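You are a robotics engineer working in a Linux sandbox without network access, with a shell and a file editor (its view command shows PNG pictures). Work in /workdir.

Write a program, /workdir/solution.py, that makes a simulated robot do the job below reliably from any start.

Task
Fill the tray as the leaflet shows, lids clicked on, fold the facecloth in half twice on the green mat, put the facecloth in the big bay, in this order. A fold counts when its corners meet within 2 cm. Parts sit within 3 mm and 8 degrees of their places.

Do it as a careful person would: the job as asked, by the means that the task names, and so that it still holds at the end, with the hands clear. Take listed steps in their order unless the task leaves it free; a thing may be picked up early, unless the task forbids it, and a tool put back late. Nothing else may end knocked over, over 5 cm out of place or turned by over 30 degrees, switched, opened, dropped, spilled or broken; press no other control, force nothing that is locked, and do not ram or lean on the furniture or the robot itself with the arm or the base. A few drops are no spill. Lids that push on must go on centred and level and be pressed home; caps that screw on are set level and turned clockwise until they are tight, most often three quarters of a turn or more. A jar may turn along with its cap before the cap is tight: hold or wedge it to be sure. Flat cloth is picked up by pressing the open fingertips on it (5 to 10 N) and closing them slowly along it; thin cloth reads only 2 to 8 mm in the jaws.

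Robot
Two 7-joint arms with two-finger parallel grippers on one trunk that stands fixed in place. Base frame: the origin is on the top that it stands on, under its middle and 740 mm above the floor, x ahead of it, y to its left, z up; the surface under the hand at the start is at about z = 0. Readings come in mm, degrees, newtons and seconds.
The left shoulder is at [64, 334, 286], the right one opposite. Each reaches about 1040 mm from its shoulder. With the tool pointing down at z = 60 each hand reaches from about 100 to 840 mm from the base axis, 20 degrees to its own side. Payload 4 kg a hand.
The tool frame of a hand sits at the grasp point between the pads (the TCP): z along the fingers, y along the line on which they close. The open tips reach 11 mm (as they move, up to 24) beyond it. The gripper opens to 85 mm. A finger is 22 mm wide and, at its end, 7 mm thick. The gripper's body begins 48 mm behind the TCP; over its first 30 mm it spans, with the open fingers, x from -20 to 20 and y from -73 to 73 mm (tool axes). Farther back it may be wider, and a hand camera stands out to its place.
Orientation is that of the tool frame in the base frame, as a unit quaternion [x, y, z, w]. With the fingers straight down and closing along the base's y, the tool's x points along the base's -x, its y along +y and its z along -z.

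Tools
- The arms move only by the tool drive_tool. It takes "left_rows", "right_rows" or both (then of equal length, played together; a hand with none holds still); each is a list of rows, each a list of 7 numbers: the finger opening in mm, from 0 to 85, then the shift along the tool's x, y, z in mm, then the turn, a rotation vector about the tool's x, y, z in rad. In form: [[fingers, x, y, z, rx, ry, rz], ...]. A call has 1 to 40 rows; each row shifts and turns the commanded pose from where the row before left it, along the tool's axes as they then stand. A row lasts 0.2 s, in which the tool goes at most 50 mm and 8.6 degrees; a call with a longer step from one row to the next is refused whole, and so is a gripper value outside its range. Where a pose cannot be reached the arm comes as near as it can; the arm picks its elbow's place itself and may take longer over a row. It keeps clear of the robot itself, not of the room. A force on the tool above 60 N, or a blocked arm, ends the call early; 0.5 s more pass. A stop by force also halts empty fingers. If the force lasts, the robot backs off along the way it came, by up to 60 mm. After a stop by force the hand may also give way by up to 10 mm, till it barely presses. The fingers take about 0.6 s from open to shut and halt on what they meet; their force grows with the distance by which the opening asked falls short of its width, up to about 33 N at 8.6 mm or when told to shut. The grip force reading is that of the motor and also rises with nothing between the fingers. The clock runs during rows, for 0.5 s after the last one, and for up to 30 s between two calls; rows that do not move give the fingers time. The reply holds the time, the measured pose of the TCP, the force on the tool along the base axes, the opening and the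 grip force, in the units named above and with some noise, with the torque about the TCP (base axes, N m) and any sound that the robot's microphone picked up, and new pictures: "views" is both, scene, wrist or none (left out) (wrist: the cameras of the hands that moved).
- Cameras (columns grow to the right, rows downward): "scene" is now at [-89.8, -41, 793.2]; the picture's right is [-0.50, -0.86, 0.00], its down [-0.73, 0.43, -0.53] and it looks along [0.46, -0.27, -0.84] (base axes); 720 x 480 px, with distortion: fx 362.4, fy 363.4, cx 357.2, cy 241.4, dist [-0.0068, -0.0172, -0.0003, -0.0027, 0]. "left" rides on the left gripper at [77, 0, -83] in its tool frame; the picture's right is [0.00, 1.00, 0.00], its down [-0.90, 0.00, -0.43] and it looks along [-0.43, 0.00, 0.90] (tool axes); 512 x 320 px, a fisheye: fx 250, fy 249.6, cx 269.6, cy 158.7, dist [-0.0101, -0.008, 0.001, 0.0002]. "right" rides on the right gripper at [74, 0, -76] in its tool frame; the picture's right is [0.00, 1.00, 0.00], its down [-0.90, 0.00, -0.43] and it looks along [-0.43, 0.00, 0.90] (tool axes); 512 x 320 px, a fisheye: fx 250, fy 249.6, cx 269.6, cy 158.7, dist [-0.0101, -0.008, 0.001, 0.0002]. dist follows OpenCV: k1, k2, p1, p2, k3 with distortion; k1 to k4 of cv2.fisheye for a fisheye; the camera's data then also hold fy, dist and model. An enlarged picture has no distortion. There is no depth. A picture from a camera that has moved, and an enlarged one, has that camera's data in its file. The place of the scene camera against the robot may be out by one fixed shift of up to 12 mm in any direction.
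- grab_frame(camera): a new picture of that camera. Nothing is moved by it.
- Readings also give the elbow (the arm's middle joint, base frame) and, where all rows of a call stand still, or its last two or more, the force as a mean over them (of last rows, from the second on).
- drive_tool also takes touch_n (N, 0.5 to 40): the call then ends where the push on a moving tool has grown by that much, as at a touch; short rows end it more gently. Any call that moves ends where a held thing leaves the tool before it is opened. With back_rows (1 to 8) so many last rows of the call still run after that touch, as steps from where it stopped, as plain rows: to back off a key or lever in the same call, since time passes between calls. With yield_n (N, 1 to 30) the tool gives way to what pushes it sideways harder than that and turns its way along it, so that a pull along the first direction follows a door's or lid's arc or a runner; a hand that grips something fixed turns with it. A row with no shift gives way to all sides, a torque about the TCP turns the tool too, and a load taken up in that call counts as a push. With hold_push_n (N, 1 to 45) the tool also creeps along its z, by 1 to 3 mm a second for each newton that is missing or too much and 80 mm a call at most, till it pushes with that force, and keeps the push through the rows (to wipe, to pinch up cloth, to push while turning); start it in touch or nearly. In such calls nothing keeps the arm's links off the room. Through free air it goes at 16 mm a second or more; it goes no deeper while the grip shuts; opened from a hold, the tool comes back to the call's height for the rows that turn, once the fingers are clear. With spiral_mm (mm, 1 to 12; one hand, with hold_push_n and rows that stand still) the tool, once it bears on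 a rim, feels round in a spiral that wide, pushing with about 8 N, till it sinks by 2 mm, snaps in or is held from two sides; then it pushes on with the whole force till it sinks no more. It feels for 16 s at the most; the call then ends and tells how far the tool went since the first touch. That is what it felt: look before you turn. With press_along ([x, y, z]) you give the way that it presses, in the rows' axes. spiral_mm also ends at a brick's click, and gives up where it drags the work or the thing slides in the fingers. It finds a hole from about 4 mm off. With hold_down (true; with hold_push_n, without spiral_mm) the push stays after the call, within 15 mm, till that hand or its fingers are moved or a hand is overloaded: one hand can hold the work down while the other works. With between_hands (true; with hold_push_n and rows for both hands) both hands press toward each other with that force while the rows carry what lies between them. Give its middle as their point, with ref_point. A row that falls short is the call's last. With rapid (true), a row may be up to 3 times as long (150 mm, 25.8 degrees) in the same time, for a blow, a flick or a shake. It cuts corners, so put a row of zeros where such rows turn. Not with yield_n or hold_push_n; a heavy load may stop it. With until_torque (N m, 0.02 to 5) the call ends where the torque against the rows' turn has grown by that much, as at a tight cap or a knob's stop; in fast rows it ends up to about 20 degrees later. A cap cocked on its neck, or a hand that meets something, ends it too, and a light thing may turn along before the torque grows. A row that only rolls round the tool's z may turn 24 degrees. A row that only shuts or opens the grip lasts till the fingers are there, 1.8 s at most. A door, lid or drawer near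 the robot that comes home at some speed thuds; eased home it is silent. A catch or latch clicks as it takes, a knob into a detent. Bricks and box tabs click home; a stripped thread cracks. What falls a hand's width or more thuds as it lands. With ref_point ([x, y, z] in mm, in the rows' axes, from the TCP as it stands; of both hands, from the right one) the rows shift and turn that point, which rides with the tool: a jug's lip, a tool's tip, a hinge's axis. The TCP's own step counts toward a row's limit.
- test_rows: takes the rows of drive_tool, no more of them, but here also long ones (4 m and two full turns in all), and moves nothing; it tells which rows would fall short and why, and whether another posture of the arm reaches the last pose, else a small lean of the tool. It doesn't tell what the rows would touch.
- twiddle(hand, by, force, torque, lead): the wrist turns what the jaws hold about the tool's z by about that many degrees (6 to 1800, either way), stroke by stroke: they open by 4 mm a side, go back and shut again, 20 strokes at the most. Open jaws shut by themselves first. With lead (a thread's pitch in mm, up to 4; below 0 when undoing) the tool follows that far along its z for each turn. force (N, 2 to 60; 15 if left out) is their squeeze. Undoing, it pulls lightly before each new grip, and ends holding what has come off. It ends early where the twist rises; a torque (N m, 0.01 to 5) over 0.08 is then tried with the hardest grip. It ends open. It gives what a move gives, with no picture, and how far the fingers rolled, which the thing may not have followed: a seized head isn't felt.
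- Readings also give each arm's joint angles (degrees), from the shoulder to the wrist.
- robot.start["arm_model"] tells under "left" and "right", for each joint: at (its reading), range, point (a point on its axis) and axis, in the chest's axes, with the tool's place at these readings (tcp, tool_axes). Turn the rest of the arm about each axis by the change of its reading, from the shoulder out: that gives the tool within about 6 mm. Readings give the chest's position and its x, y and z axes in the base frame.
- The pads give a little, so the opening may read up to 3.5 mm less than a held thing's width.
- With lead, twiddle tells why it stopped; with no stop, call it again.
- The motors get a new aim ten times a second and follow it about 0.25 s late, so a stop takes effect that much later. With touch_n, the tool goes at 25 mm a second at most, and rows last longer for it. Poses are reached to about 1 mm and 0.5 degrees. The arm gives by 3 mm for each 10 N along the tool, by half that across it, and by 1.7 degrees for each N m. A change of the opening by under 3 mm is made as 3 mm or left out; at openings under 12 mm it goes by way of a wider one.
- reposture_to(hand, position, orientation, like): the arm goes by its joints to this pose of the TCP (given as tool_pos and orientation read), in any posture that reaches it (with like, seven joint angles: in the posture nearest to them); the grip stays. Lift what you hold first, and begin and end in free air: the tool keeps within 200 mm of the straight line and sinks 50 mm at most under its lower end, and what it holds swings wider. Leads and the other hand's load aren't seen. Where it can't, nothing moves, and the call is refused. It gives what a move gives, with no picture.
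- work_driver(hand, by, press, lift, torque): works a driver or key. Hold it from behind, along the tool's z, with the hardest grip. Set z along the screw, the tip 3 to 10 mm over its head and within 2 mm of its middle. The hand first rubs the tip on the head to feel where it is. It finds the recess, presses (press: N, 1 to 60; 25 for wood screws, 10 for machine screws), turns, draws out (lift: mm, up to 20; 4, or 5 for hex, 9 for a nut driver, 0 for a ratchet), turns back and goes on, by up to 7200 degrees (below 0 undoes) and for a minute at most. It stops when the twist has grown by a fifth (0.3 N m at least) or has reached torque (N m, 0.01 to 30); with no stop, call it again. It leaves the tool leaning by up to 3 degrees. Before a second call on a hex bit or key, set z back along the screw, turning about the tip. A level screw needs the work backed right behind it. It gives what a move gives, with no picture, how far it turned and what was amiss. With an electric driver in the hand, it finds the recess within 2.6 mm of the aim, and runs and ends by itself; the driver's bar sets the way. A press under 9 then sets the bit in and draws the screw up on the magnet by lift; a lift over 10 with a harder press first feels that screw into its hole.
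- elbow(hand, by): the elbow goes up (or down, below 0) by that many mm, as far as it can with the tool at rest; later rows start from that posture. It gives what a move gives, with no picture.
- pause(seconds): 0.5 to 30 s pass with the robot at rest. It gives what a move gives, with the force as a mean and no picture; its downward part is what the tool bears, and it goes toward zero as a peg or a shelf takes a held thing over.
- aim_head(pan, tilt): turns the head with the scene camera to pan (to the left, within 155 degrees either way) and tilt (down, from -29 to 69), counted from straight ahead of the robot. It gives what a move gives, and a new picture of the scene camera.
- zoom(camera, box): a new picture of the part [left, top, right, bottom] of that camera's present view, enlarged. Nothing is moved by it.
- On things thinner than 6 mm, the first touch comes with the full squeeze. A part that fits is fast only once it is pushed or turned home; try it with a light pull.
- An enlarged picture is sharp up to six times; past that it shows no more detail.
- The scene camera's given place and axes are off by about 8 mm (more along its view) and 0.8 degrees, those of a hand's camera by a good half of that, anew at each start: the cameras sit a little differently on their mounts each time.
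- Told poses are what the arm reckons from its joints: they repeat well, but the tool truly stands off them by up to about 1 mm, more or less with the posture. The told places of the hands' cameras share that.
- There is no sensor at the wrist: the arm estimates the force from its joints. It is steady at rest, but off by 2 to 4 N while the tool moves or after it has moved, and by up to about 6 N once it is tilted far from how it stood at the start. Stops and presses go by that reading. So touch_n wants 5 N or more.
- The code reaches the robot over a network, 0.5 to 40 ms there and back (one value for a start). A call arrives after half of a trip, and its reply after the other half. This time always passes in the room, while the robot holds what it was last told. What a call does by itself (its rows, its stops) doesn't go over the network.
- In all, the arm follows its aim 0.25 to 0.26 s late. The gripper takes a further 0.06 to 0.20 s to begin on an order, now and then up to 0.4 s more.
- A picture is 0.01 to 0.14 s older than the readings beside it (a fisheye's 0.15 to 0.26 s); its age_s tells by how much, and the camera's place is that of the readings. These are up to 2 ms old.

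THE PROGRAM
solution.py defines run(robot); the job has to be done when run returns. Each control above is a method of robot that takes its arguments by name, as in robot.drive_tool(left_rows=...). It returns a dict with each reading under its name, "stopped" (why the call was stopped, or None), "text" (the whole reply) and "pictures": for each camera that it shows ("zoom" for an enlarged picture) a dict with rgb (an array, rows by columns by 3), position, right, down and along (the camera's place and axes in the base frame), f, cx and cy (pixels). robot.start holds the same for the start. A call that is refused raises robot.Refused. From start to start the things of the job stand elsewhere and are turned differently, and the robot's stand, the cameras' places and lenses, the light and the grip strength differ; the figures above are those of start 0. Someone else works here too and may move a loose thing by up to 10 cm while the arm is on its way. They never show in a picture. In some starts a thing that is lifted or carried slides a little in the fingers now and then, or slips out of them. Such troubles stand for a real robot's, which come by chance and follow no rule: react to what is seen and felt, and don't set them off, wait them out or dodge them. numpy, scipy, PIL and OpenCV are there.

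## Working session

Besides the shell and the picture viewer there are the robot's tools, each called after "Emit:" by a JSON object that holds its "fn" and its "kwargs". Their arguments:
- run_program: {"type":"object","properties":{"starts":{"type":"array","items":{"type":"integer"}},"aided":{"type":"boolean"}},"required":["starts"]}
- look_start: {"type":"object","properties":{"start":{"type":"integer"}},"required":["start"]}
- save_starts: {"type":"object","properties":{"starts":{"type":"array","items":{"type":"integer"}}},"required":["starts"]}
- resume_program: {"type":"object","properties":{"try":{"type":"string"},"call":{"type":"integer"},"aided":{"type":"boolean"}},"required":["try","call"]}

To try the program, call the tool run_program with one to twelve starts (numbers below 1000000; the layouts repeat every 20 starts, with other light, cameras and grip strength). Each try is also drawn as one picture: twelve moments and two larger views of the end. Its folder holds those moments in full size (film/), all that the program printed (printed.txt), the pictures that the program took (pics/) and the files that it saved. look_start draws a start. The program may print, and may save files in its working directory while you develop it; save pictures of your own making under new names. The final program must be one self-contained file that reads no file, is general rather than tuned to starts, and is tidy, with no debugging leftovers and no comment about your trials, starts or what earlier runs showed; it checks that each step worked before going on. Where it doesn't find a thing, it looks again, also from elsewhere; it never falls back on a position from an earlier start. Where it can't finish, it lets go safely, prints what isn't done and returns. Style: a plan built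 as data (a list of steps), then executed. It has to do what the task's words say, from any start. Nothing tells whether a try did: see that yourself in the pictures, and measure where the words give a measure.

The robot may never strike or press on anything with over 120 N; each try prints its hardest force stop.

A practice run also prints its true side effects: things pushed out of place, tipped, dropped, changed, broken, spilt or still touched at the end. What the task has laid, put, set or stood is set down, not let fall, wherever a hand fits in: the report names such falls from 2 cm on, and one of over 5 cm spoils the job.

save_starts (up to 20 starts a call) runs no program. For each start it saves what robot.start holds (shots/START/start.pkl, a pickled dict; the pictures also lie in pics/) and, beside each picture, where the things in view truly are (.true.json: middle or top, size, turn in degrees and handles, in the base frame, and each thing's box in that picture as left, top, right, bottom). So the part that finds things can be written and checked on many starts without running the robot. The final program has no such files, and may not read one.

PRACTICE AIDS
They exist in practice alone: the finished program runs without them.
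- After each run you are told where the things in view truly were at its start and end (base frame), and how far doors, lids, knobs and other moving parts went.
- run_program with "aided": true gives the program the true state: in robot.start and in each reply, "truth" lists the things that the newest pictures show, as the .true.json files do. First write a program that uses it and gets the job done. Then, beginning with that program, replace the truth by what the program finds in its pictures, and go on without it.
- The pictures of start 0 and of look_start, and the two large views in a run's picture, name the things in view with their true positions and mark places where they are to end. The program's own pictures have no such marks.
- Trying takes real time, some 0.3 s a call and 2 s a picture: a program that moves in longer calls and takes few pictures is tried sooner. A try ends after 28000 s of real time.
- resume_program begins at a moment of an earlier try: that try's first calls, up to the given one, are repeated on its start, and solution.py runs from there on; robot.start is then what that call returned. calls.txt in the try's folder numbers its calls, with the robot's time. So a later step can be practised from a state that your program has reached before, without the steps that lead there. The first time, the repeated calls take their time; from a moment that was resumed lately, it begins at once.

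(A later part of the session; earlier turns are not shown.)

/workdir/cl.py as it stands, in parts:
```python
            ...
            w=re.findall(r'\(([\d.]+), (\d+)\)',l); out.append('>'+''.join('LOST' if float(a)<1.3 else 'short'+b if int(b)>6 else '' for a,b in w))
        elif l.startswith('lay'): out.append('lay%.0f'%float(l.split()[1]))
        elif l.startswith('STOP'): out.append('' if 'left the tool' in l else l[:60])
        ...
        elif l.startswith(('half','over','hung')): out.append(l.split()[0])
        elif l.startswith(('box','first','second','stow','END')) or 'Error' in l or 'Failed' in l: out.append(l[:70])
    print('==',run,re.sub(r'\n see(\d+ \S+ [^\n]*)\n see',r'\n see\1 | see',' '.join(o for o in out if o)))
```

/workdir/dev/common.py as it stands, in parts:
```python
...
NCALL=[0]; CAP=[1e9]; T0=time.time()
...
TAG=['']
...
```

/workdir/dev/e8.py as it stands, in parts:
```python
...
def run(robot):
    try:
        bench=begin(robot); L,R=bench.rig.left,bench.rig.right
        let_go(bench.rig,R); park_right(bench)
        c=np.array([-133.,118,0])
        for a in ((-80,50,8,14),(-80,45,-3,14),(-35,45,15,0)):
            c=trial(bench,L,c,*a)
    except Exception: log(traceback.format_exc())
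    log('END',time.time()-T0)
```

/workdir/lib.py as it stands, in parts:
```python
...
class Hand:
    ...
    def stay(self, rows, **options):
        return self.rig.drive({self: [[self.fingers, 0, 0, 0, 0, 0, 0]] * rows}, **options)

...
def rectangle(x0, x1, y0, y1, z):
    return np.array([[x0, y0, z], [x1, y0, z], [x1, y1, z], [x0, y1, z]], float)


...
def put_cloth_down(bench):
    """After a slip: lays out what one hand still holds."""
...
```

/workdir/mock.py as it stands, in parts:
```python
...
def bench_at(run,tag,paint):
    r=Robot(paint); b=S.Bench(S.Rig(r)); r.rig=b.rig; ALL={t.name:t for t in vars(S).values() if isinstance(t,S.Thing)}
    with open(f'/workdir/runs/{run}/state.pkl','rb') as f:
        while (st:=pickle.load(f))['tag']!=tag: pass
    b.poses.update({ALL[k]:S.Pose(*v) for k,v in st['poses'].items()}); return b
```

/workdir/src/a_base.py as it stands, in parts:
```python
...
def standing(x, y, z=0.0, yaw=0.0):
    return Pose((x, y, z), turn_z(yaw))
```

```bash
cd /workdir && cat > m1.py <<'E'
from mock import *
import time
M=S.standing(173,-251,0,-45)
def paint():
    n=S.NCALL[0]
    return [M@(S.rectangle(-100,50,0,140,3) if n<40 else S.rectangle(-130,170,20,160,3))]
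b=bench_at('015_start18','park_right',paint); b.poses[S.MAT]=M
S.tc=lambda b:np.array([[0,0,0],[50,0,0],[50,50,0],[0,50,0.]])
for f in (S.first_fold,S.rest): S.TAG[0]=f.__name__; f(b); print(f.__name__,S.NCALL,b.rig.readings['t'],time.time()-S.T0)
b.rig.right.fingers=0; b.rig.right.stay(1); S.put_cloth_down(b)
E
python3 m1.py; grep -v "led\|touch" /tmp/mock_start2/log.txt | cut -c1-110 | head -40
```

```text
first_fold [80] 180.69999999999993 4.060448408126831
rest [136] 293.3999999999999 6.869166374206543
stage 0 None
  see area 0.25 (-103,-1|0.8) (-104,143|0.9) (50,143|0.8) (50,-1|0.9) n3
  pinch left [-92.1 131.] way -3 face 87 lean 0 z -6.0 w 3.0 n6
  see area 0.25 (-103,-3|0.8) (-104,144|0.8) (50,144|0.8) (53,-3|0.8) n10
  pinch right [40.6 9.] way 177 face 87 lean 24 z -6.0 w 3.0 n13
  see area 0.25 (-103,-1|0.8) (-104,143|0.9) (50,143|0.8) (50,-1|0.9) n21
  pinch left [-1. 126.] way -48 face 42 lean 0 z -6.0 w 3.0 n24
  lay 208.73 335.0 [np.float64(90.0), np.float64(30.0)] [0. 0. 0.] [0. 0. 0.]
  see area 0.25 (-103,-1|0.8) (-104,143|0.9) (50,143|0.8) (50,-1|0.9) n32
  pinch left [38.2 131.] way -93 face -3 lean 8 z -6.0 w 3.0 n35
  lay 206.55 335.0 [np.float64(90.0), np.float64(30.0)] [0. 0. 0.] [0. 0. 0.]
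  see area 0.49 (-132,19|0.8) (-133,164|0.9) (171,163|0.9) (172,19|0.9) n43
  see area 0.49 (-132,19|0.8) (-133,164|0.9) (171,163|0.9) (172,19|0.9) n49
stage 1 None
  pinch left [-116.5 150.7] way -87 face 3 lean 0 z -6.0 w 3.0 n52
  pinch right [154.5 149.] way -90 face 0 lean 8 z -6.0 w 3.0 n55
  see area 0.49 (-132,19|0.8) (-133,164|0.9) (171,163|0.9) (172,19|0.9) n63
stage -1 None
  pinch left [-116.5 14.] way 90 face 0 lean 4 z -6.0 w 3.0 n66
  pinch right [155.9 13.3] way 93 face 3 lean 13 z -6.0 w 3.0 n69
  flaps [75. 75.]
  half [array([-131.8, 161. , 0.]), array([172. , 160.9, 0.])]
  over 75 76 [20.1 161. 0.] -0.02
  see area 0.48 (-132,20|0.8) (-132,164|0.9) (169,163|0.9) (170,20|0.9) n83
  box [18.5 92. 0.] 0.0 [305. 144.] 0.99
FOLD1 [50. 50. 50. 50.] [84]
  pinch left [-99.5 14.] way 90 face -0 lean 8 z -6.0 w 3.0 n87
  pinch right [136.5 14.] way 90 face 1 lean 18 z -6.0 w 3.0 n90
  see area 0.48 (-132,20|0.8) (-132,164|0.9) (169,163|0.9) (170,20|0.9) n98
  box [18.5 92. 0.] 0.0 [305. 144.] 0.99
SETTLE1 [50. 50. 50. 50.] [99]
strip [array([-132.4, 164. , 0.]), array([169.5, 163. , 0.])]
  pinch right [172.3 103.] way 180 face 90 lean 6 z -6.0 w 3.0 n103
  see area 0.47 (-131,21|0.8) (-131,163|0.8) (168,163|0.9) (169,21|0.9) n112
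  box [18.5 92.5 0.] 0.0 [303. 143.] 0.98
FOLD2 [50. 50. 50. 50.] [113]
  pinch right [178. 92.5] way 180 face 90 lean 12 z -6.0 w 3.0 n117
  see area 0.47 (-131,21|0.8) (-131,163|0.8) (168,163|0.9) (169,21|0.9) n125
  box [18.5 92.5 0.] 0.0 [303. 143.] 0.98
SETTLE2 [50. 50. 50. 50.] [126]
```

Emit:
{"fn": "run_program", "kwargs": {"starts": [0,1,2,3,4,5,7,9,12,15,17,18], "aided": true}}

```text
start 0: the program ran to its end; ended at 492 s after 215 calls; force stops 0; side effects: none; picture: runs/028_start0/film.png
truly, at the start (base frame, mm): soap case middle [451.0, -696.0, 10.0], turned 165.0 degrees; soap bar middle [649.0, -738.0, 12.0], turned 161.0 degrees; pocket comb middle [645.0, -601.0, 25.0], turned 45.0 degrees; toothbrush middle [582.0, -664.0, 68.0], turned -45.0 degrees; toothpaste tube middle [745.0, -601.0, 45.0], turned 160.0 degrees; balm stick middle [549.0, -762.0, 26.0], turned 20.0 degrees; soap case lid middle [627.0, -503.0, 11.0], turned 29.0 degrees; toothbrush cap middle [511.0, -811.0, 32.0], turned -115.0 degrees; balm cap middle [526.0, -600.0, 11.0], turned 88.0 degrees; facecloth middle [205.0, -238.0, 22.0], its own corners [[247.0, -168.0, 12.0], [242.0, -257.0, 2.0], [291.0, -222.0, 3.0], [63.0, -239.0, 3.0]], 24% lying open; green mat top [173.0, -251.0, 0.0], turned -45.0 degrees; big bay top [444.0, -440.0, 8.0], turned -45.0 degrees; tray middle [400.0, -484.0, 17.0], turned -45.0 degrees; brush holder middle [626.0, -620.0, 15.0], turned -45.0 degrees; wash set leaflet middle [649.0, -260.0, 133.0], turned -38.0 degrees
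truly, at the end (base frame, mm): soap case middle [451.0, -696.0, 10.0], turned 165.0 degrees; soap bar middle [649.0, -738.0, 12.0], turned 161.0 degrees; pocket comb middle [645.0, -601.0, 25.0], turned 45.0 degrees; toothbrush middle [582.0, -664.0, 68.0], turned -45.0 degrees; toothpaste tube middle [745.0, -601.0, 45.0], turned 160.0 degrees; balm stick middle [549.0, -762.0, 26.0], turned 20.0 degrees; soap case lid middle [627.0, -503.0, 11.0], turned 29.0 degrees; toothbrush cap middle [511.0, -811.0, 32.0], turned -115.0 degrees; balm cap middle [526.0, -600.0, 11.0], turned 88.0 degrees; facecloth middle [454.0, -444.0, 20.0], its own corners [[453.0, -344.0, 23.0], [461.0, -354.0, 12.0], [470.0, -352.0, 18.0], [441.0, -336.0, 11.0]], 28% lying open; green mat top [173.0, -251.0, 0.0], turned -45.0 degrees; big bay top [444.0, -440.0, 8.0], turned -45.0 degrees; tray middle [400.0, -484.0, 17.0], turned -45.0 degrees; brush holder middle [626.0, -620.0, 15.0], turned -45.0 degrees; wash set leaflet middle [649.0, -260.0, 133.0], turned -38.0 degrees

start 1: the program ran to its end; ended at 431 s after 180 calls; force stops 0; side effects: none; picture: runs/028_start1/film.png
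truly, at the start (base frame, mm): soap case middle [489.0, -744.0, 10.0], turned -19.0 degrees; soap bar middle [476.0, -626.0, 12.0], turned 48.0 degrees; pocket comb middle [714.0, -501.0, 25.0], turned 42.0 degrees; toothbrush middle [648.0, -560.0, 68.0], turned -48.0 degrees; toothpaste tube middle [535.0, -660.0, 45.0], turned 161.0 degrees; balm stick middle [566.0, -812.0, 26.0], turned -52.0 degrees; soap case lid middle [798.0, -573.0, 11.0], turned 29.0 degrees; toothbrush cap middle [395.0, -692.0, 32.0], turned 159.0 degrees; balm cap middle [631.0, -651.0, 11.0], turned 28.0 degrees; facecloth middle [143.0, -178.0, 21.0], its own corners [[129.0, -112.0, 22.0], [180.0, -174.0, 2.0], [165.0, -120.0, 3.0], [18.0, -249.0, 6.0]], 24% lying open; green mat top [173.0, -251.0, 0.0], turned -45.0 degrees; big bay top [444.0, -440.0, 8.0], turned -45.0 degrees; wash set leaflet middle [630.0, -140.0, 133.0], turned -40.0 degrees; tray middle [400.0, -484.0, 17.0], turned -45.0 degrees; brush holder middle [694.0, -519.0, 15.0], turned -48.0 degrees
truly, at the end (base frame, mm): soap case middle [489.0, -744.0, 10.0], turned -19.0 degrees; soap bar middle [476.0, -626.0, 12.0], turned 48.0 degrees; pocket comb middle [714.0, -501.0, 25.0], turned 42.0 degrees; toothbrush middle [648.0, -560.0, 68.0], turned -48.0 degrees; toothpaste tube middle [535.0, -660.0, 45.0], turned 161.0 degrees; balm stick middle [566.0, -812.0, 26.0], turned -52.0 degrees; soap case lid middle [798.0, -573.0, 11.0], turned 29.0 degrees; toothbrush cap middle [395.0, -692.0, 32.0], turned 159.0 degrees; balm cap middle [631.0, -651.0, 11.0], turned 28.0 degrees; facecloth middle [440.0, -452.0, 23.0], its own corners [[424.0, -351.0, 17.0], [422.0, -355.0, 11.0], [400.0, -389.0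, 37.0], [387.0, -356.0, 33.0]], 26% lying open; green mat top [173.0, -251.0, 0.0], turned -45.0 degrees; big bay top [444.0, -440.0, 8.0], turned -45.0 degrees; tray middle [400.0, -484.0, 17.0], turned -45.0 degrees; brush holder middle [694.0, -519.0, 15.0], turned -48.0 degrees; wash set leaflet middle [630.0, -140.0, 133.0], turned -40.0 degrees

start 2: the program ran to its end; ended at 466 s after 181 calls; force stops 0; side effects: face towel is still touched; picture: runs/028_start2/film.png
truly, at the start (base frame, mm): soap case middle [435.0, -702.0, 10.0], turned -146.0 degrees; soap bar middle [595.0, -874.0, 12.0], turned -51.0 degrees; pocket comb middle [631.0, -599.0, 25.0], turned 48.0 degrees; toothbrush middle [572.0, -666.0, 68.0], turned -42.0 degrees; toothpaste tube middle [609.0, -502.0, 45.0], turned -21.0 degrees; balm stick middle [707.0, -724.0, 26.0], turned 53.0 degrees; soap case lid middle [552.0, -564.0, 11.0], turned -145.0 degrees; toothbrush cap middle [698.0, -651.0, 32.0], turned 70.0 degrees; balm cap middle [490.0, -610.0, 11.0], turned 170.0 degrees; facecloth middle [112.0, -214.0, 21.0], its own corners [[109.0, -142.0, 18.0], [152.0, -211.0, 2.0], [170.0, -147.0, 3.0], [-18.0, -282.0, 5.0]], 24% lying open; green mat top [173.0, -251.0, 0.0], turned -45.0 degrees; big bay top [444.0, -440.0, 8.0], turned -45.0 degrees; tray middle [400.0, -484.0, 17.0], turned -45.0 degrees; wash set leaflet middle [668.0, -296.0, 133.0], turned -46.0 degrees; brush holder middle [613.0, -619.0, 15.0], turned -42.0 degrees
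truly, at the end (base frame, mm): soap case middle [435.0, -702.0, 10.0], turned -146.0 degrees; soap bar middle [595.0, -874.0, 12.0], turned -51.0 degrees; pocket comb middle [631.0, -599.0, 25.0], turned 48.0 degrees; toothbrush middle [572.0, -666.0, 68.0], turned -42.0 degrees; toothpaste tube middle [609.0, -502.0, 45.0], turned -21.0 degrees; balm stick middle [707.0, -724.0, 26.0], turned 53.0 degrees; soap case lid middle [552.0, -564.0, 11.0], turned -145.0 degrees; toothbrush cap middle [698.0, -651.0, 32.0], turned 70.0 degrees; balm cap middle [490.0, -610.0, 11.0], turned 170.0 degrees; facecloth middle [164.0, -241.0, 63.0], its own corners [[90.0, -139.0, 29.0], [260.0, -181.0, 4.0], [294.0, -379.0, 98.0], [180.0, -186.0, 10.0]], 31% lying open; green mat top [173.0, -251.0, 0.0], turned -45.0 degrees; big bay top [444.0, -440.0, 8.0], turned -45.0 degrees; tray middle [400.0, -484.0, 17.0], turned -45.0 degrees; wash set leaflet middle [668.0, -296.0, 133.0], turned -46.0 degrees; brush holder middle [613.0, -619.0, 15.0], turned -42.0 degrees

start 3: the program ran to its end; ended at 327 s after 134 calls; force stops 0; side effects: none; picture: runs/028_start3/film.png
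truly, at the start (base frame, mm): soap case middle [610.0, -789.0, 10.0], turned -41.0 degrees; soap bar middle [439.0, -735.0, 12.0], turned 168.0 degrees; pocket comb middle [627.0, -637.0, 25.0], turned 41.0 degrees; toothbrush middle [559.0, -695.0, 68.0], turned -49.0 degrees; toothpaste tube middle [720.0, -729.0, 45.0], turned 119.0 degrees; balm stick middle [691.0, -681.0, 26.0], turned 130.0 degrees; soap case lid middle [579.0, -547.0, 11.0], turned 67.0 degrees; toothbrush cap middle [394.0, -682.0, 32.0], turned 125.0 degrees; balm cap middle [744.0, -649.0, 11.0], turned 90.0 degrees; facecloth middle [186.0, -208.0, 22.0], its own corners [[202.0, -138.0, 18.0], [224.0, -219.0, 2.0], [253.0, -166.0, 3.0], [41.0, -217.0, 5.0]], 23% lying open; green mat top [173.0, -251.0, 0.0], turned -45.0 degrees; big bay top [444.0, -440.0, 8.0], turned -45.0 degrees; wash set leaflet middle [609.0, -259.0, 133.0], turned -48.0 degrees; tray middle [400.0, -484.0, 17.0], turned -45.0 degrees
truly, at the end (base frame, mm): soap case middle [610.0, -789.0, 10.0], turned -41.0 degrees; soap bar middle [439.0, -735.0, 12.0], turned 168.0 degrees; pocket comb middle [627.0, -637.0, 25.0], turned 41.0 degrees; toothbrush middle [559.0, -695.0, 68.0], turned -49.0 degrees; toothpaste tube middle [720.0, -729.0, 45.0], turned 119.0 degrees; balm stick middle [691.0, -681.0, 26.0], turned 130.0 degrees; soap case lid middle [579.0, -547.0, 11.0], turned 67.0 degrees; toothbrush cap middle [394.0, -682.0, 32.0], turned 125.0 degrees; balm cap middle [744.0, -649.0, 11.0], turned 90.0 degrees; facecloth middle [445.0, -445.0, 21.0], its own corners [[445.0, -343.0, 11.0], [451.0, -343.0, 17.0], [440.0, -350.0, 23.0], [455.0, -347.0, 23.0]], 26% lying open; green mat top [173.0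, -251.0, 0.0], turned -45.0 degrees; big bay top [444.0, -440.0, 8.0], turned -45.0 degrees; tray middle [400.0, -484.0, 17.0], turned -45.0 degrees; wash set leaflet middle [609.0, -259.0, 133.0], turned -48.0 degrees; brush holder middle [606.0, -654.0, 15.0], turned -49.0 degrees

start 4: the program ran to its end; ended at 483 s after 187 calls; force stops 0; side effects: face towel is still touched; picture: runs/028_start4/film.png
truly, at the start (base frame, mm): soap case middle [652.0, -790.0, 10.0], turned -26.0 degrees; soap bar middle [477.0, -673.0, 12.0], turned -144.0 degrees; pocket comb middle [620.0, -631.0, 25.0], turned 41.0 degrees; toothbrush middle [552.0, -689.0, 68.0], turned -49.0 degrees; toothpaste tube middle [523.0, -575.0, 45.0], turned -4.0 degrees; balm stick middle [685.0, -554.0, 26.0], turned 51.0 degrees; soap case lid middle [619.0, -510.0, 11.0], turned 46.0 degrees; toothbrush cap middle [697.0, -640.0, 32.0], turned 169.0 degrees; balm cap middle [523.0, -820.0, 11.0], turned 55.0 degrees; facecloth middle [95.0, -212.0, 22.0], its own corners [[120.0, -147.0, 14.0], [130.0, -225.0, 3.0], [141.0, -170.0, 4.0], [-48.0, -223.0, 3.0]], 23% lying open; green mat top [173.0, -251.0, 0.0], turned -45.0 degrees; big bay top [444.0, -440.0, 8.0], turned -45.0 degrees; tray middle [400.0, -484.0, 17.0], turned -45.0 degrees; wash set leaflet middle [671.0, -256.0, 133.0], turned -50.0 degrees; brush holder middle [599.0, -648.0, 15.0], turned -49.0 degrees
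truly, at the end (base frame, mm): soap case middle [652.0, -790.0, 10.0], turned -26.0 degrees; soap bar middle [477.0, -673.0, 12.0], turned -144.0 degrees; pocket comb middle [620.0, -631.0, 25.0], turned 41.0 degrees; toothbrush middle [552.0, -689.0, 68.0], turned -49.0 degrees; toothpaste tube middle [523.0, -575.0, 45.0], turned -4.0 degrees; balm stick middle [685.0, -554.0, 26.0], turned 51.0 degrees; soap case lid middle [619.0, -510.0, 11.0], turned 46.0 degrees; toothbrush cap middle [697.0, -640.0, 32.0], turned 169.0 degrees; balm cap middle [523.0, -820.0, 11.0], turned 55.0 degrees; facecloth middle [189.0, -305.0, 31.0], its own corners [[81.0, -142.0, 12.0], [232.0, -266.0, 4.0], [313.0, -387.0, 101.0], [115.0, -351.0, 3.0]], 30% lying open; green mat top [173.0, -251.0, 0.0], turned -45.0 degrees; big bay top [444.0, -440.0, 8.0], turned -45.0 degrees; tray middle [400.0, -484.0, 17.0], turned -45.0 degrees; wash set leaflet middle [671.0, -256.0, 133.0], turned -50.0 degrees; brush holder middle [599.0, -648.0, 15.0], turned -49.0 degrees

start 5: the program ran to its end; ended at 473 s after 180 calls; force stops 0; side effects: face towel is still touched; picture: runs/028_start5/film.png
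truly, at the start (base frame, mm): soap case middle [457.0, -745.0, 10.0], turned 107.0 degrees; soap bar middle [794.0, -536.0, 12.0], turned 44.0 degrees; pocket comb middle [652.0, -585.0, 25.0], turned 45.0 degrees; toothbrush middle [589.0, -648.0, 68.0], turned -45.0 degrees; toothpaste tube middle [717.0, -668.0, 45.0], turned 119.0 degrees; balm stick middle [497.0, -842.0, 26.0], turned -81.0 degrees; soap case lid middle [571.0, -538.0, 11.0], turned 32.0 degrees; toothbrush cap middle [556.0, -789.0, 32.0], turned -141.0 degrees; balm cap middle [488.0, -675.0, 11.0], turned -118.0 degrees; facecloth middle [156.0, -165.0, 21.0], its own corners [[152.0, -96.0, 18.0], [195.0, -163.0, 2.0], [220.0, -100.0, 3.0], [25.0, -233.0, 4.0]], 24% lying open; green mat top [173.0, -251.0, 0.0], turned -45.0 degrees; big bay top [444.0, -440.0, 8.0], turned -45.0 degrees; wash set leaflet middle [592.0, -166.0, 133.0], turned -61.0 degrees; tray middle [400.0, -484.0, 17.0], turned -45.0 degrees; brush holder middle [633.0, -605.0, 15.0], turned -45.0 degrees
truly, at the end (base frame, mm): soap case middle [457.0, -745.0, 10.0], turned 107.0 degrees; soap bar middle [794.0, -536.0, 12.0], turned 44.0 degrees; pocket comb middle [652.0, -585.0, 25.0], turned 45.0 degrees; toothbrush middle [589.0, -648.0, 68.0], turned -45.0 degrees; toothpaste tube middle [717.0, -668.0, 45.0], turned 119.0 degrees; balm stick middle [497.0, -842.0, 26.0], turned -81.0 degrees; soap case lid middle [571.0, -538.0, 11.0], turned 32.0 degrees; toothbrush cap middle [556.0, -789.0, 32.0], turned -141.0 degrees; balm cap middle [488.0, -675.0, 11.0], turned -118.0 degrees; facecloth middle [157.0, -226.0, 28.0], its own corners [[155.0, -136.0, 21.0], [253.0, -339.0, 97.0], [40.0, -199.0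, 43.0], [190.0, -64.0, 26.0]], 33% lying open; green mat top [173.0, -251.0, 0.0], turned -45.0 degrees; big bay top [444.0, -440.0, 8.0], turned -45.0 degrees; tray middle [400.0, -484.0, 17.0], turned -45.0 degrees; wash set leaflet middle [592.0, -166.0, 133.0], turned -61.0 degrees

start 7: the program ran to its end; ended at 482 s after 197 calls; force stops 0; side effects: face towel is still touched; picture: runs/028_start7/film.png
truly, at the start (base frame, mm): soap case middle [455.0, -725.0, 10.0], turned 30.0 degrees; soap bar middle [526.0, -578.0, 12.0], turned -110.0 degrees; pocket comb middle [629.0, -592.0, 25.0], turned 47.0 degrees; toothbrush middle [569.0, -658.0, 68.0], turned -43.0 degrees; toothpaste tube middle [596.0, -836.0, 45.0], turned -50.0 degrees; balm stick middle [611.0, -784.0, 26.0], turned 1.0 degrees; soap case lid middle [656.0, -452.0, 11.0], turned 40.0 degrees; toothbrush cap middle [513.0, -822.0, 32.0], turned 110.0 degrees; balm cap middle [710.0, -637.0, 11.0], turned 44.0 degrees; facecloth middle [148.0, -167.0, 21.0], its own corners [[135.0, -90.0, 11.0], [186.0, -160.0, 2.0], [202.0, -99.0, 3.0], [20.0, -246.0, 5.0]], 23% lying open; green mat top [173.0, -251.0, 0.0], turned -45.0 degrees; big bay top [444.0, -440.0, 8.0], turned -45.0 degrees; wash set leaflet middle [664.0, -208.0, 133.0], turned -44.0 degrees; tray middle [400.0, -484.0, 17.0], turned -45.0 degrees
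truly, at the end (base frame, mm): soap case middle [455.0, -725.0, 10.0], turned 30.0 degrees; soap bar middle [526.0, -578.0, 12.0], turned -110.0 degrees; pocket comb middle [629.0, -592.0, 25.0], turned 47.0 degrees; toothbrush middle [569.0, -658.0, 68.0], turned -43.0 degrees; toothpaste tube middle [596.0, -836.0, 45.0], turned -50.0 degrees; balm stick middle [611.0, -784.0, 26.0], turned 1.0 degrees; soap case lid middle [656.0, -452.0, 11.0], turned 40.0 degrees; toothbrush cap middle [513.0, -822.0, 32.0], turned 110.0 degrees; balm cap middle [710.0, -637.0, 11.0], turned 44.0 degrees; facecloth middle [242.0, -84.0, 12.0], its own corners [[151.0, 73.0, 24.0], [269.0, -65.0, 3.0], [404.0, -229.0, 2.0], [242.0, -94.0, 2.0]], 47% lying open; green mat top [173.0, -251.0, 0.0], turned -45.0 degrees; big bay top [444.0, -440.0, 8.0], turned -45.0 degrees; wash set leaflet middle [664.0, -208.0, 133.0], turned -44.0 degrees; tray middle [400.0, -484.0, 17.0], turned -45.0 degrees

start 9: the program ran to its end; ended at 380 s after 160 calls; force stops 0; side effects: none; picture: runs/028_start9/film.png
truly, at the start (base frame, mm): soap case middle [441.0, -678.0, 10.0], turned 62.0 degrees; soap bar middle [690.0, -456.0, 12.0], turned -48.0 degrees; pocket comb middle [652.0, -585.0, 25.0], turned 45.0 degrees; toothbrush middle [589.0, -648.0, 68.0], turned -45.0 degrees; toothpaste tube middle [540.0, -842.0, 45.0], turned 11.0 degrees; balm stick middle [297.0, -676.0, 26.0], turned -77.0 degrees; soap case lid middle [728.0, -666.0, 11.0], turned 73.0 degrees; toothbrush cap middle [556.0, -549.0, 32.0], turned -74.0 degrees; balm cap middle [528.0, -581.0, 11.0], turned 147.0 degrees; facecloth middle [137.0, -183.0, 23.0], its own corners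 [[159.0, -119.0, 21.0], [173.0, -197.0, 3.0], [193.0, -131.0, 3.0], [11.0, -203.0, 4.0]], 22% lying open; green mat top [173.0, -251.0, 0.0], turned -45.0 degrees; big bay top [444.0, -440.0, 8.0], turned -45.0 degrees; wash set leaflet middle [521.0, -166.0, 133.0], turned -53.0 degrees; tray middle [400.0, -484.0, 17.0], turned -45.0 degrees
truly, at the end (base frame, mm): soap case middle [441.0, -678.0, 10.0], turned 62.0 degrees; soap bar middle [690.0, -456.0, 12.0], turned -48.0 degrees; pocket comb middle [652.0, -585.0, 25.0], turned 45.0 degrees; toothbrush middle [589.0, -648.0, 68.0], turned -45.0 degrees; toothpaste tube middle [540.0, -842.0, 45.0], turned 11.0 degrees; balm stick middle [297.0, -676.0, 26.0], turned -77.0 degrees; soap case lid middle [728.0, -666.0, 11.0], turned 73.0 degrees; toothbrush cap middle [556.0, -549.0, 32.0], turned -74.0 degrees; balm cap middle [528.0, -581.0, 11.0], turned 147.0 degrees; facecloth middle [451.0, -441.0, 20.0], its own corners [[455.0, -343.0, 11.0], [458.0, -337.0, 17.0], [447.0, -339.0, 22.0], [457.0, -353.0, 29.0]], 26% lying open; green mat top [173.0, -251.0, 0.0], turned -45.0 degrees; big bay top [444.0, -440.0, 8.0], turned -45.0 degrees; tray middle [400.0, -484.0, 17.0], turned -45.0 degrees; brush holder middle [633.0, -605.0, 15.0], turned -45.0 degrees; wash set leaflet middle [521.0, -166.0, 133.0], turned -53.0 degrees

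start 12: the program ran to its end; ended at 488 s after 195 calls; force stops 0; side effects: face towel is still touched; picture: runs/028_start12/film.png
truly, at the start (base frame, mm): soap case middle [645.0, -754.0, 10.0], turned 18.0 degrees; soap bar middle [489.0, -608.0, 12.0], turned -124.0 degrees; pocket comb middle [649.0, -570.0, 25.0], turned 45.0 degrees; toothbrush middle [586.0, -633.0, 68.0], turned -45.0 degrees; toothpaste tube middle [542.0, -825.0, 45.0], turned -63.0 degrees; balm stick middle [430.0, -668.0, 26.0], turned -74.0 degrees; soap case lid middle [704.0, -644.0, 11.0], turned -33.0 degrees; toothbrush cap middle [650.0, -449.0, 32.0], turned 142.0 degrees; balm cap middle [593.0, -521.0, 11.0], turned -121.0 degrees; facecloth middle [187.0, -161.0, 23.0], its own corners [[164.0, -38.0, 9.0], [219.0, -179.0, 3.0], [249.0, -121.0, 3.0], [62.0, -149.0, 4.0]], 24% lying open; green mat top [173.0, -251.0, 0.0], turned -45.0 degrees; big bay top [444.0, -440.0, 8.0], turned -45.0 degrees; tray middle [400.0, -484.0, 17.0], turned -45.0 degrees; brush holder middle [630.0, -589.0, 15.0], turned -45.0 degrees; wash set leaflet middle [676.0, -239.0, 133.0], turned -46.0 degrees
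truly, at the end (base frame, mm): soap case middle [645.0, -754.0, 10.0], turned 18.0 degrees; soap bar middle [489.0, -608.0, 12.0], turned -124.0 degrees; pocket comb middle [649.0, -570.0, 25.0], turned 45.0 degrees; toothbrush middle [586.0, -633.0, 68.0], turned -45.0 degrees; toothpaste tube middle [542.0, -825.0, 45.0], turned -63.0 degrees; balm stick middle [430.0, -668.0, 26.0], turned -74.0 degrees; soap case lid middle [704.0, -644.0, 11.0], turned -33.0 degrees; toothbrush cap middle [650.0, -449.0, 32.0], turned 142.0 degrees; balm cap middle [593.0, -521.0, 11.0], turned -121.0 degrees; facecloth middle [181.0, -266.0, 33.0], its own corners [[186.0, -207.0, 3.0], [237.0, -357.0, 97.0], [141.0, -209.0, 26.0], [138.0, -147.0, 5.0]], 27% lying open; green mat top [173.0, -251.0, 0.0], turned -45.0 degrees; big bay top [444.0, -440.0, 8.0], turned -45.0 degrees; tray middle [400.0, -484.0, 17.0], turned -45.0 degrees; wash set leaflet middle [676.0, -239.0, 133.0], turned -46.0 degrees

start 15: the program ran to its end; ended at 492 s after 197 calls; force stops 0; side effects: face towel is still touched; picture: runs/028_start15/film.png
truly, at the start (base frame, mm): soap case middle [481.0, -649.0, 10.0], turned 41.0 degrees; soap bar middle [520.0, -774.0, 12.0], turned -137.0 degrees; pocket comb middle [676.0, -572.0, 25.0], turned 36.0 degrees; toothbrush middle [604.0, -625.0, 68.0], turned -54.0 degrees; toothpaste tube middle [742.0, -637.0, 45.0], turned 90.0 degrees; balm stick middle [496.0, -853.0, 26.0], turned 14.0 degrees; soap case lid middle [558.0, -549.0, 11.0], turned 49.0 degrees; toothbrush cap middle [617.0, -718.0, 32.0], turned -36.0 degrees; balm cap middle [346.0, -711.0, 11.0], turned -114.0 degrees; facecloth middle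 [183.0, -225.0, 20.0], its own corners [[195.0, -157.0, 19.0], [221.0, -231.0, 2.0], [237.0, -175.0, 3.0], [44.0, -266.0, 4.0]], 24% lying open; green mat top [173.0, -251.0, 0.0], turned -45.0 degrees; big bay top [444.0, -440.0, 8.0], turned -45.0 degrees; wash set leaflet middle [607.0, -143.0, 133.0], turned -52.0 degrees; tray middle [400.0, -484.0, 17.0], turned -45.0 degrees
truly, at the end (base frame, mm): soap case middle [481.0, -649.0, 10.0], turned 41.0 degrees; soap bar middle [520.0, -774.0, 12.0], turned -137.0 degrees; pocket comb middle [676.0, -572.0, 25.0], turned 36.0 degrees; toothbrush middle [604.0, -625.0, 68.0], turned -54.0 degrees; toothpaste tube middle [742.0, -637.0, 45.0], turned 90.0 degrees; balm stick middle [496.0, -853.0, 26.0], turned 14.0 degrees; soap case lid middle [558.0, -549.0, 11.0], turned 49.0 degrees; toothbrush cap middle [617.0, -718.0, 32.0], turned -36.0 degrees; balm cap middle [346.0, -711.0, 11.0], turned -114.0 degrees; facecloth middle [186.0, -55.0, 235.0], its own corners [[134.0, -12.0, 43.0], [197.0, -16.0, 181.0], [219.0, -63.0, 394.0], [206.0, -34.0, 167.0]], 10% lying open; green mat top [173.0, -251.0, 0.0], turned -45.0 degrees; big bay top [444.0, -440.0, 8.0], turned -45.0 degrees

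start 17: the program ran to its end; ended at 489 s after 194 calls; force stops 0; side effects: face towel is still touched; picture: runs/028_start17/film.png
truly, at the start (base frame, mm): soap case middle [490.0, -744.0, 10.0], turned 166.0 degrees; soap bar middle [502.0, -601.0, 12.0], turned 18.0 degrees; pocket comb middle [676.0, -600.0, 25.0], turned 45.0 degrees; toothbrush middle [612.0, -662.0, 68.0], turned -45.0 degrees; toothpaste tube middle [732.0, -698.0, 45.0], turned -26.0 degrees; balm stick middle [618.0, -793.0, 26.0], turned -28.0 degrees; soap case lid middle [610.0, -537.0, 11.0], turned 54.0 degrees; toothbrush cap middle [393.0, -728.0, 32.0], turned -127.0 degrees; balm cap middle [642.0, -706.0, 11.0], turned 52.0 degrees; facecloth middle [127.0, -192.0, 25.0], its own corners [[146.0, -89.0, 3.0], [164.0, -211.0, 3.0], [191.0, -154.0, 3.0], [-4.0, -209.0, 3.0]], 23% lying open; green mat top [173.0, -251.0, 0.0], turned -45.0 degrees; big bay top [444.0, -440.0, 8.0], turned -45.0 degrees; tray middle [400.0, -484.0, 17.0], turned -45.0 degrees; wash set leaflet middle [648.0, -215.0, 133.0], turned -29.0 degrees; brush holder middle [657.0, -619.0, 15.0], turned -45.0 degrees
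truly, at the end (base frame, mm): soap case middle [490.0, -744.0, 10.0], turned 166.0 degrees; soap bar middle [502.0, -601.0, 12.0], turned 18.0 degrees; pocket comb middle [676.0, -600.0, 25.0], turned 45.0 degrees; toothbrush middle [612.0, -662.0, 68.0], turned -45.0 degrees; toothpaste tube middle [732.0, -698.0, 45.0], turned -26.0 degrees; balm stick middle [618.0, -793.0, 26.0], turned -28.0 degrees; soap case lid middle [610.0, -537.0, 11.0], turned 54.0 degrees; toothbrush cap middle [393.0, -728.0, 32.0], turned -127.0 degrees; balm cap middle [642.0, -706.0, 11.0], turned 52.0 degrees; facecloth middle [188.0, -275.0, 41.0], its own corners [[184.0, -131.0, 3.0], [149.0, -231.0, 3.0], [223.0, -265.0, 39.0], [256.0, -343.0, 97.0]], 27% lying open; green mat top [173.0, -251.0, 0.0], turned -45.0 degrees; big bay top [444.0, -440.0, 8.0], turned -45.0 degrees; tray middle [400.0, -484.0, 17.0], turned -45.0 degrees; wash set leaflet middle [648.0, -215.0, 133.0], turned -29.0 degrees

start 18: the program ran to its end; ended at 471 s after 194 calls; force stops 0; side effects: none; picture: runs/028_start18/film.png
truly, at the start (base frame, mm): soap case middle [484.0, -693.0, 10.0], turned 36.0 degrees; soap bar middle [568.0, -541.0, 12.0], turned 154.0 degrees; pocket comb middle [675.0, -565.0, 25.0], turned 47.0 degrees; toothbrush middle [615.0, -630.0, 68.0], turned -43.0 degrees; toothpaste tube middle [576.0, -716.0, 45.0], turned -153.0 degrees; balm stick middle [519.0, -837.0, 26.0], turned 16.0 degrees; soap case lid middle [694.0, -646.0, 11.0], turned -136.0 degrees; toothbrush cap middle [523.0, -625.0, 32.0], turned -43.0 degrees; balm cap middle [553.0, -767.0, 11.0], turned -104.0 degrees; facecloth middle [131.0, -196.0, 23.0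], its own corners [[156.0, -103.0, 6.0], [170.0, -212.0, 3.0], [186.0, -154.0, 3.0], [0.0, -202.0, 3.0]], 21% lying open; green mat top [173.0, -251.0, 0.0], turned -45.0 degrees; big bay top [444.0, -440.0, 8.0], turned -45.0 degrees; wash set leaflet middle [566.0, -174.0, 133.0], turned -29.0 degrees; tray middle [400.0, -484.0, 17.0], turned -45.0 degrees; brush holder middle [657.0, -585.0, 15.0], turned -43.0 degrees
truly, at the end (base frame, mm): soap case middle [484.0, -693.0, 10.0], turned 36.0 degrees; soap bar middle [568.0, -541.0, 12.0], turned 154.0 degrees; pocket comb middle [675.0, -565.0, 25.0], turned 47.0 degrees; toothbrush middle [615.0, -630.0, 68.0], turned -43.0 degrees; toothpaste tube middle [576.0, -716.0, 45.0], turned -153.0 degrees; balm stick middle [519.0, -837.0, 26.0], turned 16.0 degrees; soap case lid middle [694.0, -646.0, 11.0], turned -136.0 degrees; toothbrush cap middle [523.0, -625.0, 32.0], turned -43.0 degrees; balm cap middle [553.0, -767.0, 11.0], turned -104.0 degrees; facecloth middle [453.0, -441.0, 21.0], its own corners [[464.0, -342.0, 11.0], [467.0, -351.0, 34.0], [458.0, -339.0, 22.0], [464.0, -341.0, 17.0]], 26% lying open; green mat top [173.0, -251.0, 0.0], turned -45.0 degrees; big bay top [444.0, -440.0, 8.0], turned -45.0 degrees; tray middle [400.0, -484.0, 17.0], turned -45.0 degrees; brush holder middle [657.0, -585.0, 15.0], turned -43.0 degrees; wash set leaflet middle [566.0, -174.0, 133.0], turned -29.0 degrees
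```

```bash
cd /workdir && sed -i "s/'box','first'/'stage','flaps','FOLD','SETTLE','STOWED','first'/; s/out.append('lay%.0f'%float(l.split()\[1\]))/out.append('lay%.0f-%.0f'%tuple(map(float,l.split()[1:3])))/; s/out.append(l\[:70\])/out.append(l[:70].replace(' None',''))/" cl.py && python3 cl.py 028_start{0,1,2,3,4,5,7,9,12,15,17,18} | cut -c1-230
```

```text
== 028_start0 stage 0 
 see47 .24 PL w8.7 3:52 > guard >short526 # 53 right  row 9 (row 9: joint 6 at its end (1 is at the shoulder); short by 39.0 mm and   | see54 .12 # 55 right  row 1 (row 1: joint 6 at its end (1 is at the shoulder); short by 9.0 mm
 see56 .12 # 57 right  row 1 (row 1: joint 6 at its end (1 is at the shoulder); short by 7.0 mm and 1 # 58 right  row 2 (row 2: joint 6 at its end (1 is at the shoulder); short by 17.0 mm and  # 61 left  row 2 (row 2: joint 4 at i
 see72 .24 PR w6.9 1:22 > >  | see83 .23 
 see85 .23  | see87 .23 
 see89 .23  | see95 .26 stage 0 
 see97 .26 PL w12.0 1:105 guard >short371 >  | see104 .26 PR w6.0 3:16 > > guard 
 see115 .39 PL w7.5 0:53 > >short24short25 lay209-285 >  | see126 .37 PL w7.2 2:19 > >short65short66 lay170-203 > 
 see137 .62  | see143 .65 stage 1 PL w6.3 1:20 PR w6.0 0:30 > > 
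 see157 .7 stage -1 PL w6.9 2:10 PR w3.9 3:11 > flaps [27.8 20.7] > half > over > first_fold 174 406.3 2176.13  | see177 .51 FOLD1 [5.1 5.4 291.3 296.3] [178] PR w8.7 0:42 > 
 see191 .28 FOLD2 [5.8 14.1 19.4 35.8] [192] PR w9.3 1:120 > > guard  | see204 .28 SETTLE2 [6.7 13.5 19.2 35.8] [205] PR w8.7 1:121 > stowed n214 T[[266,132,23],[279,130,12],[284,138,18],[252,129,11]] D[1 STOWED [9.2 12.8 14.4 33.
== 028_start1 stage 0 
 see27 .24 PL w7.2 0:21 > >  | see34 .32 PR w2.4 1:30 > > 
 see45 .39 PL w8.0 1:44 > >short50short52 lay170-232 >  | see56 .37 
 see62 .43 stage 1 PL w8.8 1:31 PR w8.3 2:16 > >  | see76 .44 stage -1 PL w10.4 0:12 PR w9.9 3:15 > flaps [45.6 33.1] > half > 
 see93 .58 stage 1 PL w6.7 1:21 PR w3.2 2:23 > >  | see107 .65 stage -1 PL w4.0 0:17 PR w9.6 3:6 > flaps [41.2 32.2] > half > over > first_fold 124 310.2 1709.21 
 see127 .46 FOLD1 [50.9 58.7 295.6 296.3] [128] PL w4.8 0:63 PR w4.8 3:58 > >  | see142 .52 SETTLE1 [5.1 30.8 297.3 298.] [143] PR w8.3 2:33 > 
 see156 .24 FOLD2 [5.1 30.4 50.8 63.8] [157] PR w10.4 2:68 > >  | see169 .26 SETTLE2 [5.4 32.4 41.2 70.9] [170] PR w8.3 2:81 > stowed n179 T[[252,103,17],[254,99,11],[262,59,37],[230,74,33]] D[7 48 STOWED [4.5 35.5 37.3 40.5] [180
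== 028_start2 stage 0 
 see27 .24 PL w10.8 0:33 > >  | see34 .44 PR w4.0 2:27 > > 
 see45 .38 PL w3.5 1:88 > >short34short35 lay172-265 >  | see56 .41 PL w4.4 1:18 > >short62short63 lay188-209 > 
 see67 .36 PL w5.3 0:83 > >short36short36 lay170-262 >  | see79 .29 PL w5.5 3:64 > >short55short55 lay201-224 > 
 see94 .34 stage 0  | see96 .34 PL w4.0 0:16 > > 
 see103 .5 PR w4.4 2:23 > >  | see114 .53 PL w9.7 0:88 > >short18short17 lay217-299 > 
 see125 .36 PL w8.8 3:15 > >short66short69 lay200-199 >  | see136 .28 PL w7.3 1:19 > >short10short11 lay220-313 > 
 see147 .38 # 148 left  row 12 (row 12: joint 6 at its end (1 is at the shoulder); short by 44.0 mm an # 149 left  row 2 (row 2: joint 6 at its end (1 is at the shoulder); short by 14.0 mm and   | see155 .45 stage 0 
 see157 .45 PL w5.9 0:20 > >  | see164 .43 PR w4.8 2:21 > > 
 see175 .56 PL w4.0 0:102 > >short18short17 lay227-300 > if time.time()-T0>CAP[0]: raise TimeoutError TimeoutError END 466.1 2716.14
== 028_start3 stage 0 
 see27 .23 PL w15.6 0:27 > >  | see34 .39 PR w4.1 2:18 > > 
 see45 .43 PL w7.9 0:116 > >short37short37 lay191-260 >  | see56 .49 
 see62 .51 stage 1 PL w7.7 0:28 PR w4.3 3:20 > >  | see76 .57 stage -1 PL w5.3 1:19 PR w4.1 2:3 > flaps [26.7 30.] > half > over > first_fold 93 233.4 1152.91 
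 see96 .51 FOLD1 [10. 19.4 278.6 297.4] [97] PR w8.4 2:61 >  | see110 .25 FOLD2 [10. 27.2 64.4 98.2] [111] PR w10.1 3:80 > > 
 see123 .27 SETTLE2 [8. 10.8 15. 17.7] [124] PR w10.3 2:131 > stowed n133 T[[253,126,11],[257,130,17],[254,117,23],[263,130,23]] D[8 STOWED [6. 10.8 13. 15.3] [134] END 327.2 1633.98
== 028_start4 stage 0 
 see27 .23 PL w8.4 0:20 > >  | see34 .44 PR w4.5 2:19 > > 
 see45 .41 PL w3.5 0:99 > >short23short24 lay193-286 >  | see56 .41 PL w3.8 3:18 > >short67short67 lay170-201 > 
 see67 .41 PL w10.5 3:123 > >short38short38 lay177-257 >  | see79 .3 PL w8.4 1:59 > >short40short38 lay201-256 > 
 see94 .37 stage 0  | see96 .37 PL w4.5 0:16 > > 
 see103 .46 PR w7.7 2:20 > >  | see114 .54 PL w4.5 0:103 > >short26short25 lay198-283 > 
 see125 .41  | see131 .51 stage 1 PL w4.9 1:37 
 see139 .5 PL w3.8 0:53 > >  | see146 .5 PR w6.6 2:23 > > 
 see157 .41 PL w6.3 0:134 > >short44short45 lay212-245 >  | see168 .31 PL w8.0 1:17 > >short57short58 lay199-219 > 
 see179 .28 PL w8.0 0:13 > > lay253-334 > if time.time()-T0>CAP[0]: raise TimeoutError TimeoutError END 483.2 2701.51
== 028_start5 stage 0 
 see27 .24 PL w9.6 0:54 > >  | see34 .3 PR w8.5 1:24 > > 
 see45 .35 PL w4.8 0:34 > >short43short42 lay170-249 >  | see57 .31 PL w4.8 2:17 > >short71short71 lay170-191 > 
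 see68 .25 PL w6.3 3:16 > > lay188-330 >  | see79 .26 PL w11.5 2:12 >short30short32 STOP 86 stopped in row 3 (left hand): the arm was blocked; t >short119short114 lay170-97 STOP 87 stopped in row 9 (left hand): the arm was blocked
 see96 .28 stage 0  | see98 .28 PL w10.7 2:21 > > 
 see105 .3 PR w5.9 1:12 > >  | see116 .36 PL w3.3 0:73 > >short51short52 lay170-230 > 
 see127 .61  | see133 .65 stage 1 PL w4.4 3:18 
 see141 .65 PL w4.4 3:17 > >  | see148 .49 PR w4.4 1:17 > > 
 see159 .36 PL w8.9 2:91 > >short40short39 lay178-255 >  | see170 .43 PL w4.8 0:17 > >short66short65 lay170-203 > if time.time()-T0>CAP[0]: raise TimeoutError TimeoutError END 472.6 2704.88
== 028_start7 stage 0 
 see27 .23 PL w12.5 0:55 > >  | see34 .48 PR w6.5 2:18 > > 
 see45 .49 PL w6.5 0:94 > >short28short29 lay202-276 >  | see56 .38 # 57 left  row 8 (row 8: joint 6 at its end (1 is at the shoulder); short by 14.0 mm and 3 # 58 left  row 2 (row 2: joint 6 at its end (1 is at the shoulder); sho
 see60 .38 # 61 left  row 8 (row 8: joint 6 at its end (1 is at the shoulder); short by 4.0 mm and 1. # 62 left  row 2 (row 2: joint 6 at its end (1 is at the shoulder); short by 15.0 mm and 0  | see64 .38 # 65 left  row 10 (row 1
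 see72 .45 stage 0  | see74 .45 PL w4.9 0:14 > > 
 see81 .45 PR w4.6 2:17 > >  | see92 .53 PL w3.4 0:99 > >short15short14 lay238-305 > 
 see103 .41 PL w6.5 3:20 > >short47short48 lay170-239 >  | see115 .37 PL w4.6 0:16 > > lay228-335 > 
 see126 .31 PL w7.6 3:57 > >short16short15 lay231-302 >  | see141 .42 stage 0 
 see143 .42 PL w6.1 0:16 > >  | see150 .45 PR w8.4 2:26 > > 
 see161 .35 PL w9.5 0:81 > >short31short33 lay203-270 >  | see172 .3 # 173 left  row 7 (row 7: joint 6 at its end (1 is at the shoulder); short by 9.0 mm and 2 # 174 left  row 2 (row 2: joint 6 at its end (1 is at the shoulder); s
 see176 .3 # 177 left  row 7 (row 7: joint 6 at its end (1 is at the shoulder); short by 5.0 mm and 1 # 178 left  row 2 (row 2: joint 6 at its end (1 is at the shoulder); short by 15.0 mm and   | see180 .3 
 see186 .4 stage 0  | see188 .4 PL w4.6 0:15 > > 
 see195 .46 if time.time()-T0>CAP[0]: raise TimeoutError TimeoutError END 481.9 2702.61
== 028_start9 stage 0 
 see27 .22 PL w15.0 0:13 > >  | see34 .45 PR w4.5 2:19 > > 
 see45 .42 PL w7.7 3:75 > >short50short50 lay203-234 >  | see56 .28 PL w3.8 1:12 > >short61short62 lay170-210 > 
 see67 .7  | see73 .75 stage 1 PL w8.0 0:7 PR w6.6 3:21 > > 
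 see87 .61 stage -1 PL w5.9 1:8 PR w4.9 2:8 > flaps [22.9 26.] > half > over > first_fold 104 257.5 1453.62  | see107 .49 FOLD1 [17.1 22.8 279.3 296.4] [108] PL w7.3 0:105 PR w7.3 3:105 > > 
 see122 .49 SETTLE1 [5.4 10. 292.8 296.5] [123] PR w11.2 3:57 >  | see136 .25 FOLD2 [5.8 19. 70.7 89.1] [137] PR w9.4 3:72 > > 
 see149 .26 SETTLE2 [5.7 7.3 13.6 16.6] [150] PR w10.1 3:123 > stowed n159 T[[266,132,11],[264,139,17],[258,130,22],[275,127,29]] D[9 STOWED [6.7 10.2 11.2 17.2] [160] END 380.0 2215.38
== 028_start12 stage 0 
 see47 .24 PL w7.3 0:35 > >  | see54 .43 PR w4.9 2:18 > > 
 see65 .4 PL w8.8 3:84 > >short32short31 lay216-271 >  | see76 .35 PL w5.6 1:4 > >short70short70 lay170-194 > 
 see87 .3 PL w10.1 0:20 > > lay239-336 >  | see98 .27 
 see104 .31 stage 0  | see106 .31 PL w3.5 0:28 > > 
 see113 .43 PR w3.8 2:17 > >  | see124 .31 PL w14.7 3:40 > >short77short79 lay170-178 > 
 see136 .36  | see142 .4 stage 0 
 see144 .4 PL w3.5 3:123 > >  | see151 .42 PR w0.3 2:11 
 see159 .41 PR w4.5 2:22 > > guard  | see170 .34 PL w9.1 2:74 > >short41short41 lay192-252 > 
 see181 .28 PL w10.1 0:26 > >short74short73 lay170-187 >  | see192 .28 PL w5.9 0:44 if time.time()-T0>CAP[0]: raise TimeoutError TimeoutError END 488.4 2727.15
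== 028_start15 stage 0 
 see27 .24 PL w8.3 0:27 > >  | see34 .36 PR w8.0 2:16 > > 
 see45 .46 PL w8.3 3:72 > >short8short9 lay192-317 >  | see56 .35 PL w4.8 3:42 > > lay270-334 > 
 see67 .35 PL w8.0 3:35 > >short55short55 lay196-224 >  | see78 .31 PL w6.1 3:26 > > lay260-334 > 
 see93 .37 stage 0  | see95 .37 PL w3.8 0:13 > > 
 see102 .46 PR w6.4 2:21 > >  | see113 .32 PL w9.0 3:75 > >short46short47 lay170-240 > 
 see124 .36  | see130 .42 stage 0 
 see132 .42 PL w4.5 0:13 > >  | see139 .41 PR w6.4 2:18 > > 
 see150 .39 PL w8.3 0:92 > >short24short25 lay194-286 >  | see161 .31 PL w7.0 0:20 > > lay293-334 > 
 see172 .33  | see174 .33 
 see180 .41 stage 0  | see182 .41 PL w6.7 0:16 > > 
 see189 .49 PR w6.4 2:21 > if time.time()-T0>CAP[0]: raise TimeoutError TimeoutError END 491.9 2703.96
== 028_start17 stage 0 
 see27 .23 PL w3.2 0:19 > >  | see34 .51 PR w5.2 2:20 > > 
 see45 .46 PL w6.0 0:92 > >short26short26 lay212-281 >  | see56 .37 PL w8.4 3:21 > >short84short88 lay170-161 > 
 see67 .28 PL w2.8 1:23 > >short70short73 lay170-191 >  | see79 .34 PL w8.4 3:21 > >short61short63 lay188-210 > 
 see94 .41 stage 0  | see96 .41 PL w6.4 0:19 > > 
 see103 .4 PR w6.0 2:18 > >  | see114 .36 PL w3.6 0:98 > >short36short36 lay170-263 > 
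 see125 .35 PL w5.2 3:18 STOP 129 stopped in row 33 (right hand): the arm was blocked >short222short271 >short274short284 lay170-156 STOP 131 stopped in row 7 (left hand): the arm was blocked ( # 131 the left wrist leant on someth
 see142 .12 # 143 left  row 2 (row 2: joint 6 at its end (1 is at the shoulder); short by 13.0 mm and  # 144 left  row 2 (row 2: joint 6 at its end (1 is at the shoulder); short by 14.0 mm and  # 145 left  row 1 (row 1: joint 6 at
 see156 .25 PL w7.6 1:74 > >  | see163 .48 PR w6.8 3:20 > > 
 see174 .32 PL w4.4 1:34 > >short10short10 lay170-314 >  | see185 .39 PL w6.8 0:20 > >short65short64 lay170-205 > if time.time()-T0>CAP[0]: raise TimeoutError TimeoutError END 489.2 2705.17
== 028_start18 stage 0 
 see27 .21 PL w10.5 0:40 > >  | see34 .51 PR w6.0 2:26 > > 
 see45 .46 PL w4.0 0:86 > >short26short27 lay186-281 >  | see56 .36 
 see62 .4 stage 1 PL w4.5 0:16 PR w4.5 3:19 > >  | see76 .55 stage 0 
 see78 .55 PL w8.0 0:31 > >  | see85 .3 PR w4.8 2:18 > > guard 
 see96 .4 PL w8.0 0:81 > >short14short14 lay234-306 >  | see107 .38 PL w4.5 3:27 > >short62short67 lay199-205 > 
 see118 .36 PL w4.5 3:19 > >short64short64 lay170-207 >  | see129 .57 
 see135 .64 stage 1 PL w4.5 0:18 PR w4.5 1:16 > >  | see149 .65 stage -1 PL w4.0 3:12 PR w6.5 2:8 > flaps [25.1 27.4] > half > over > first_fold 166 410.1 2411.45 
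 see169 .53 FOLD1 [1. 9.2 290.1 297.] [170] PR w8.5 1:49 >  | see183 .27 FOLD2 [1.4 5.4 10.8 17.] [184] PR w8.8 1:124 > stowed n193 T[[271,139,11],[279,134,34],[265,136,22],[270,139,17]] D[2 STOWED [1. 6.3 9.5 15.] [194] END 470.9
```

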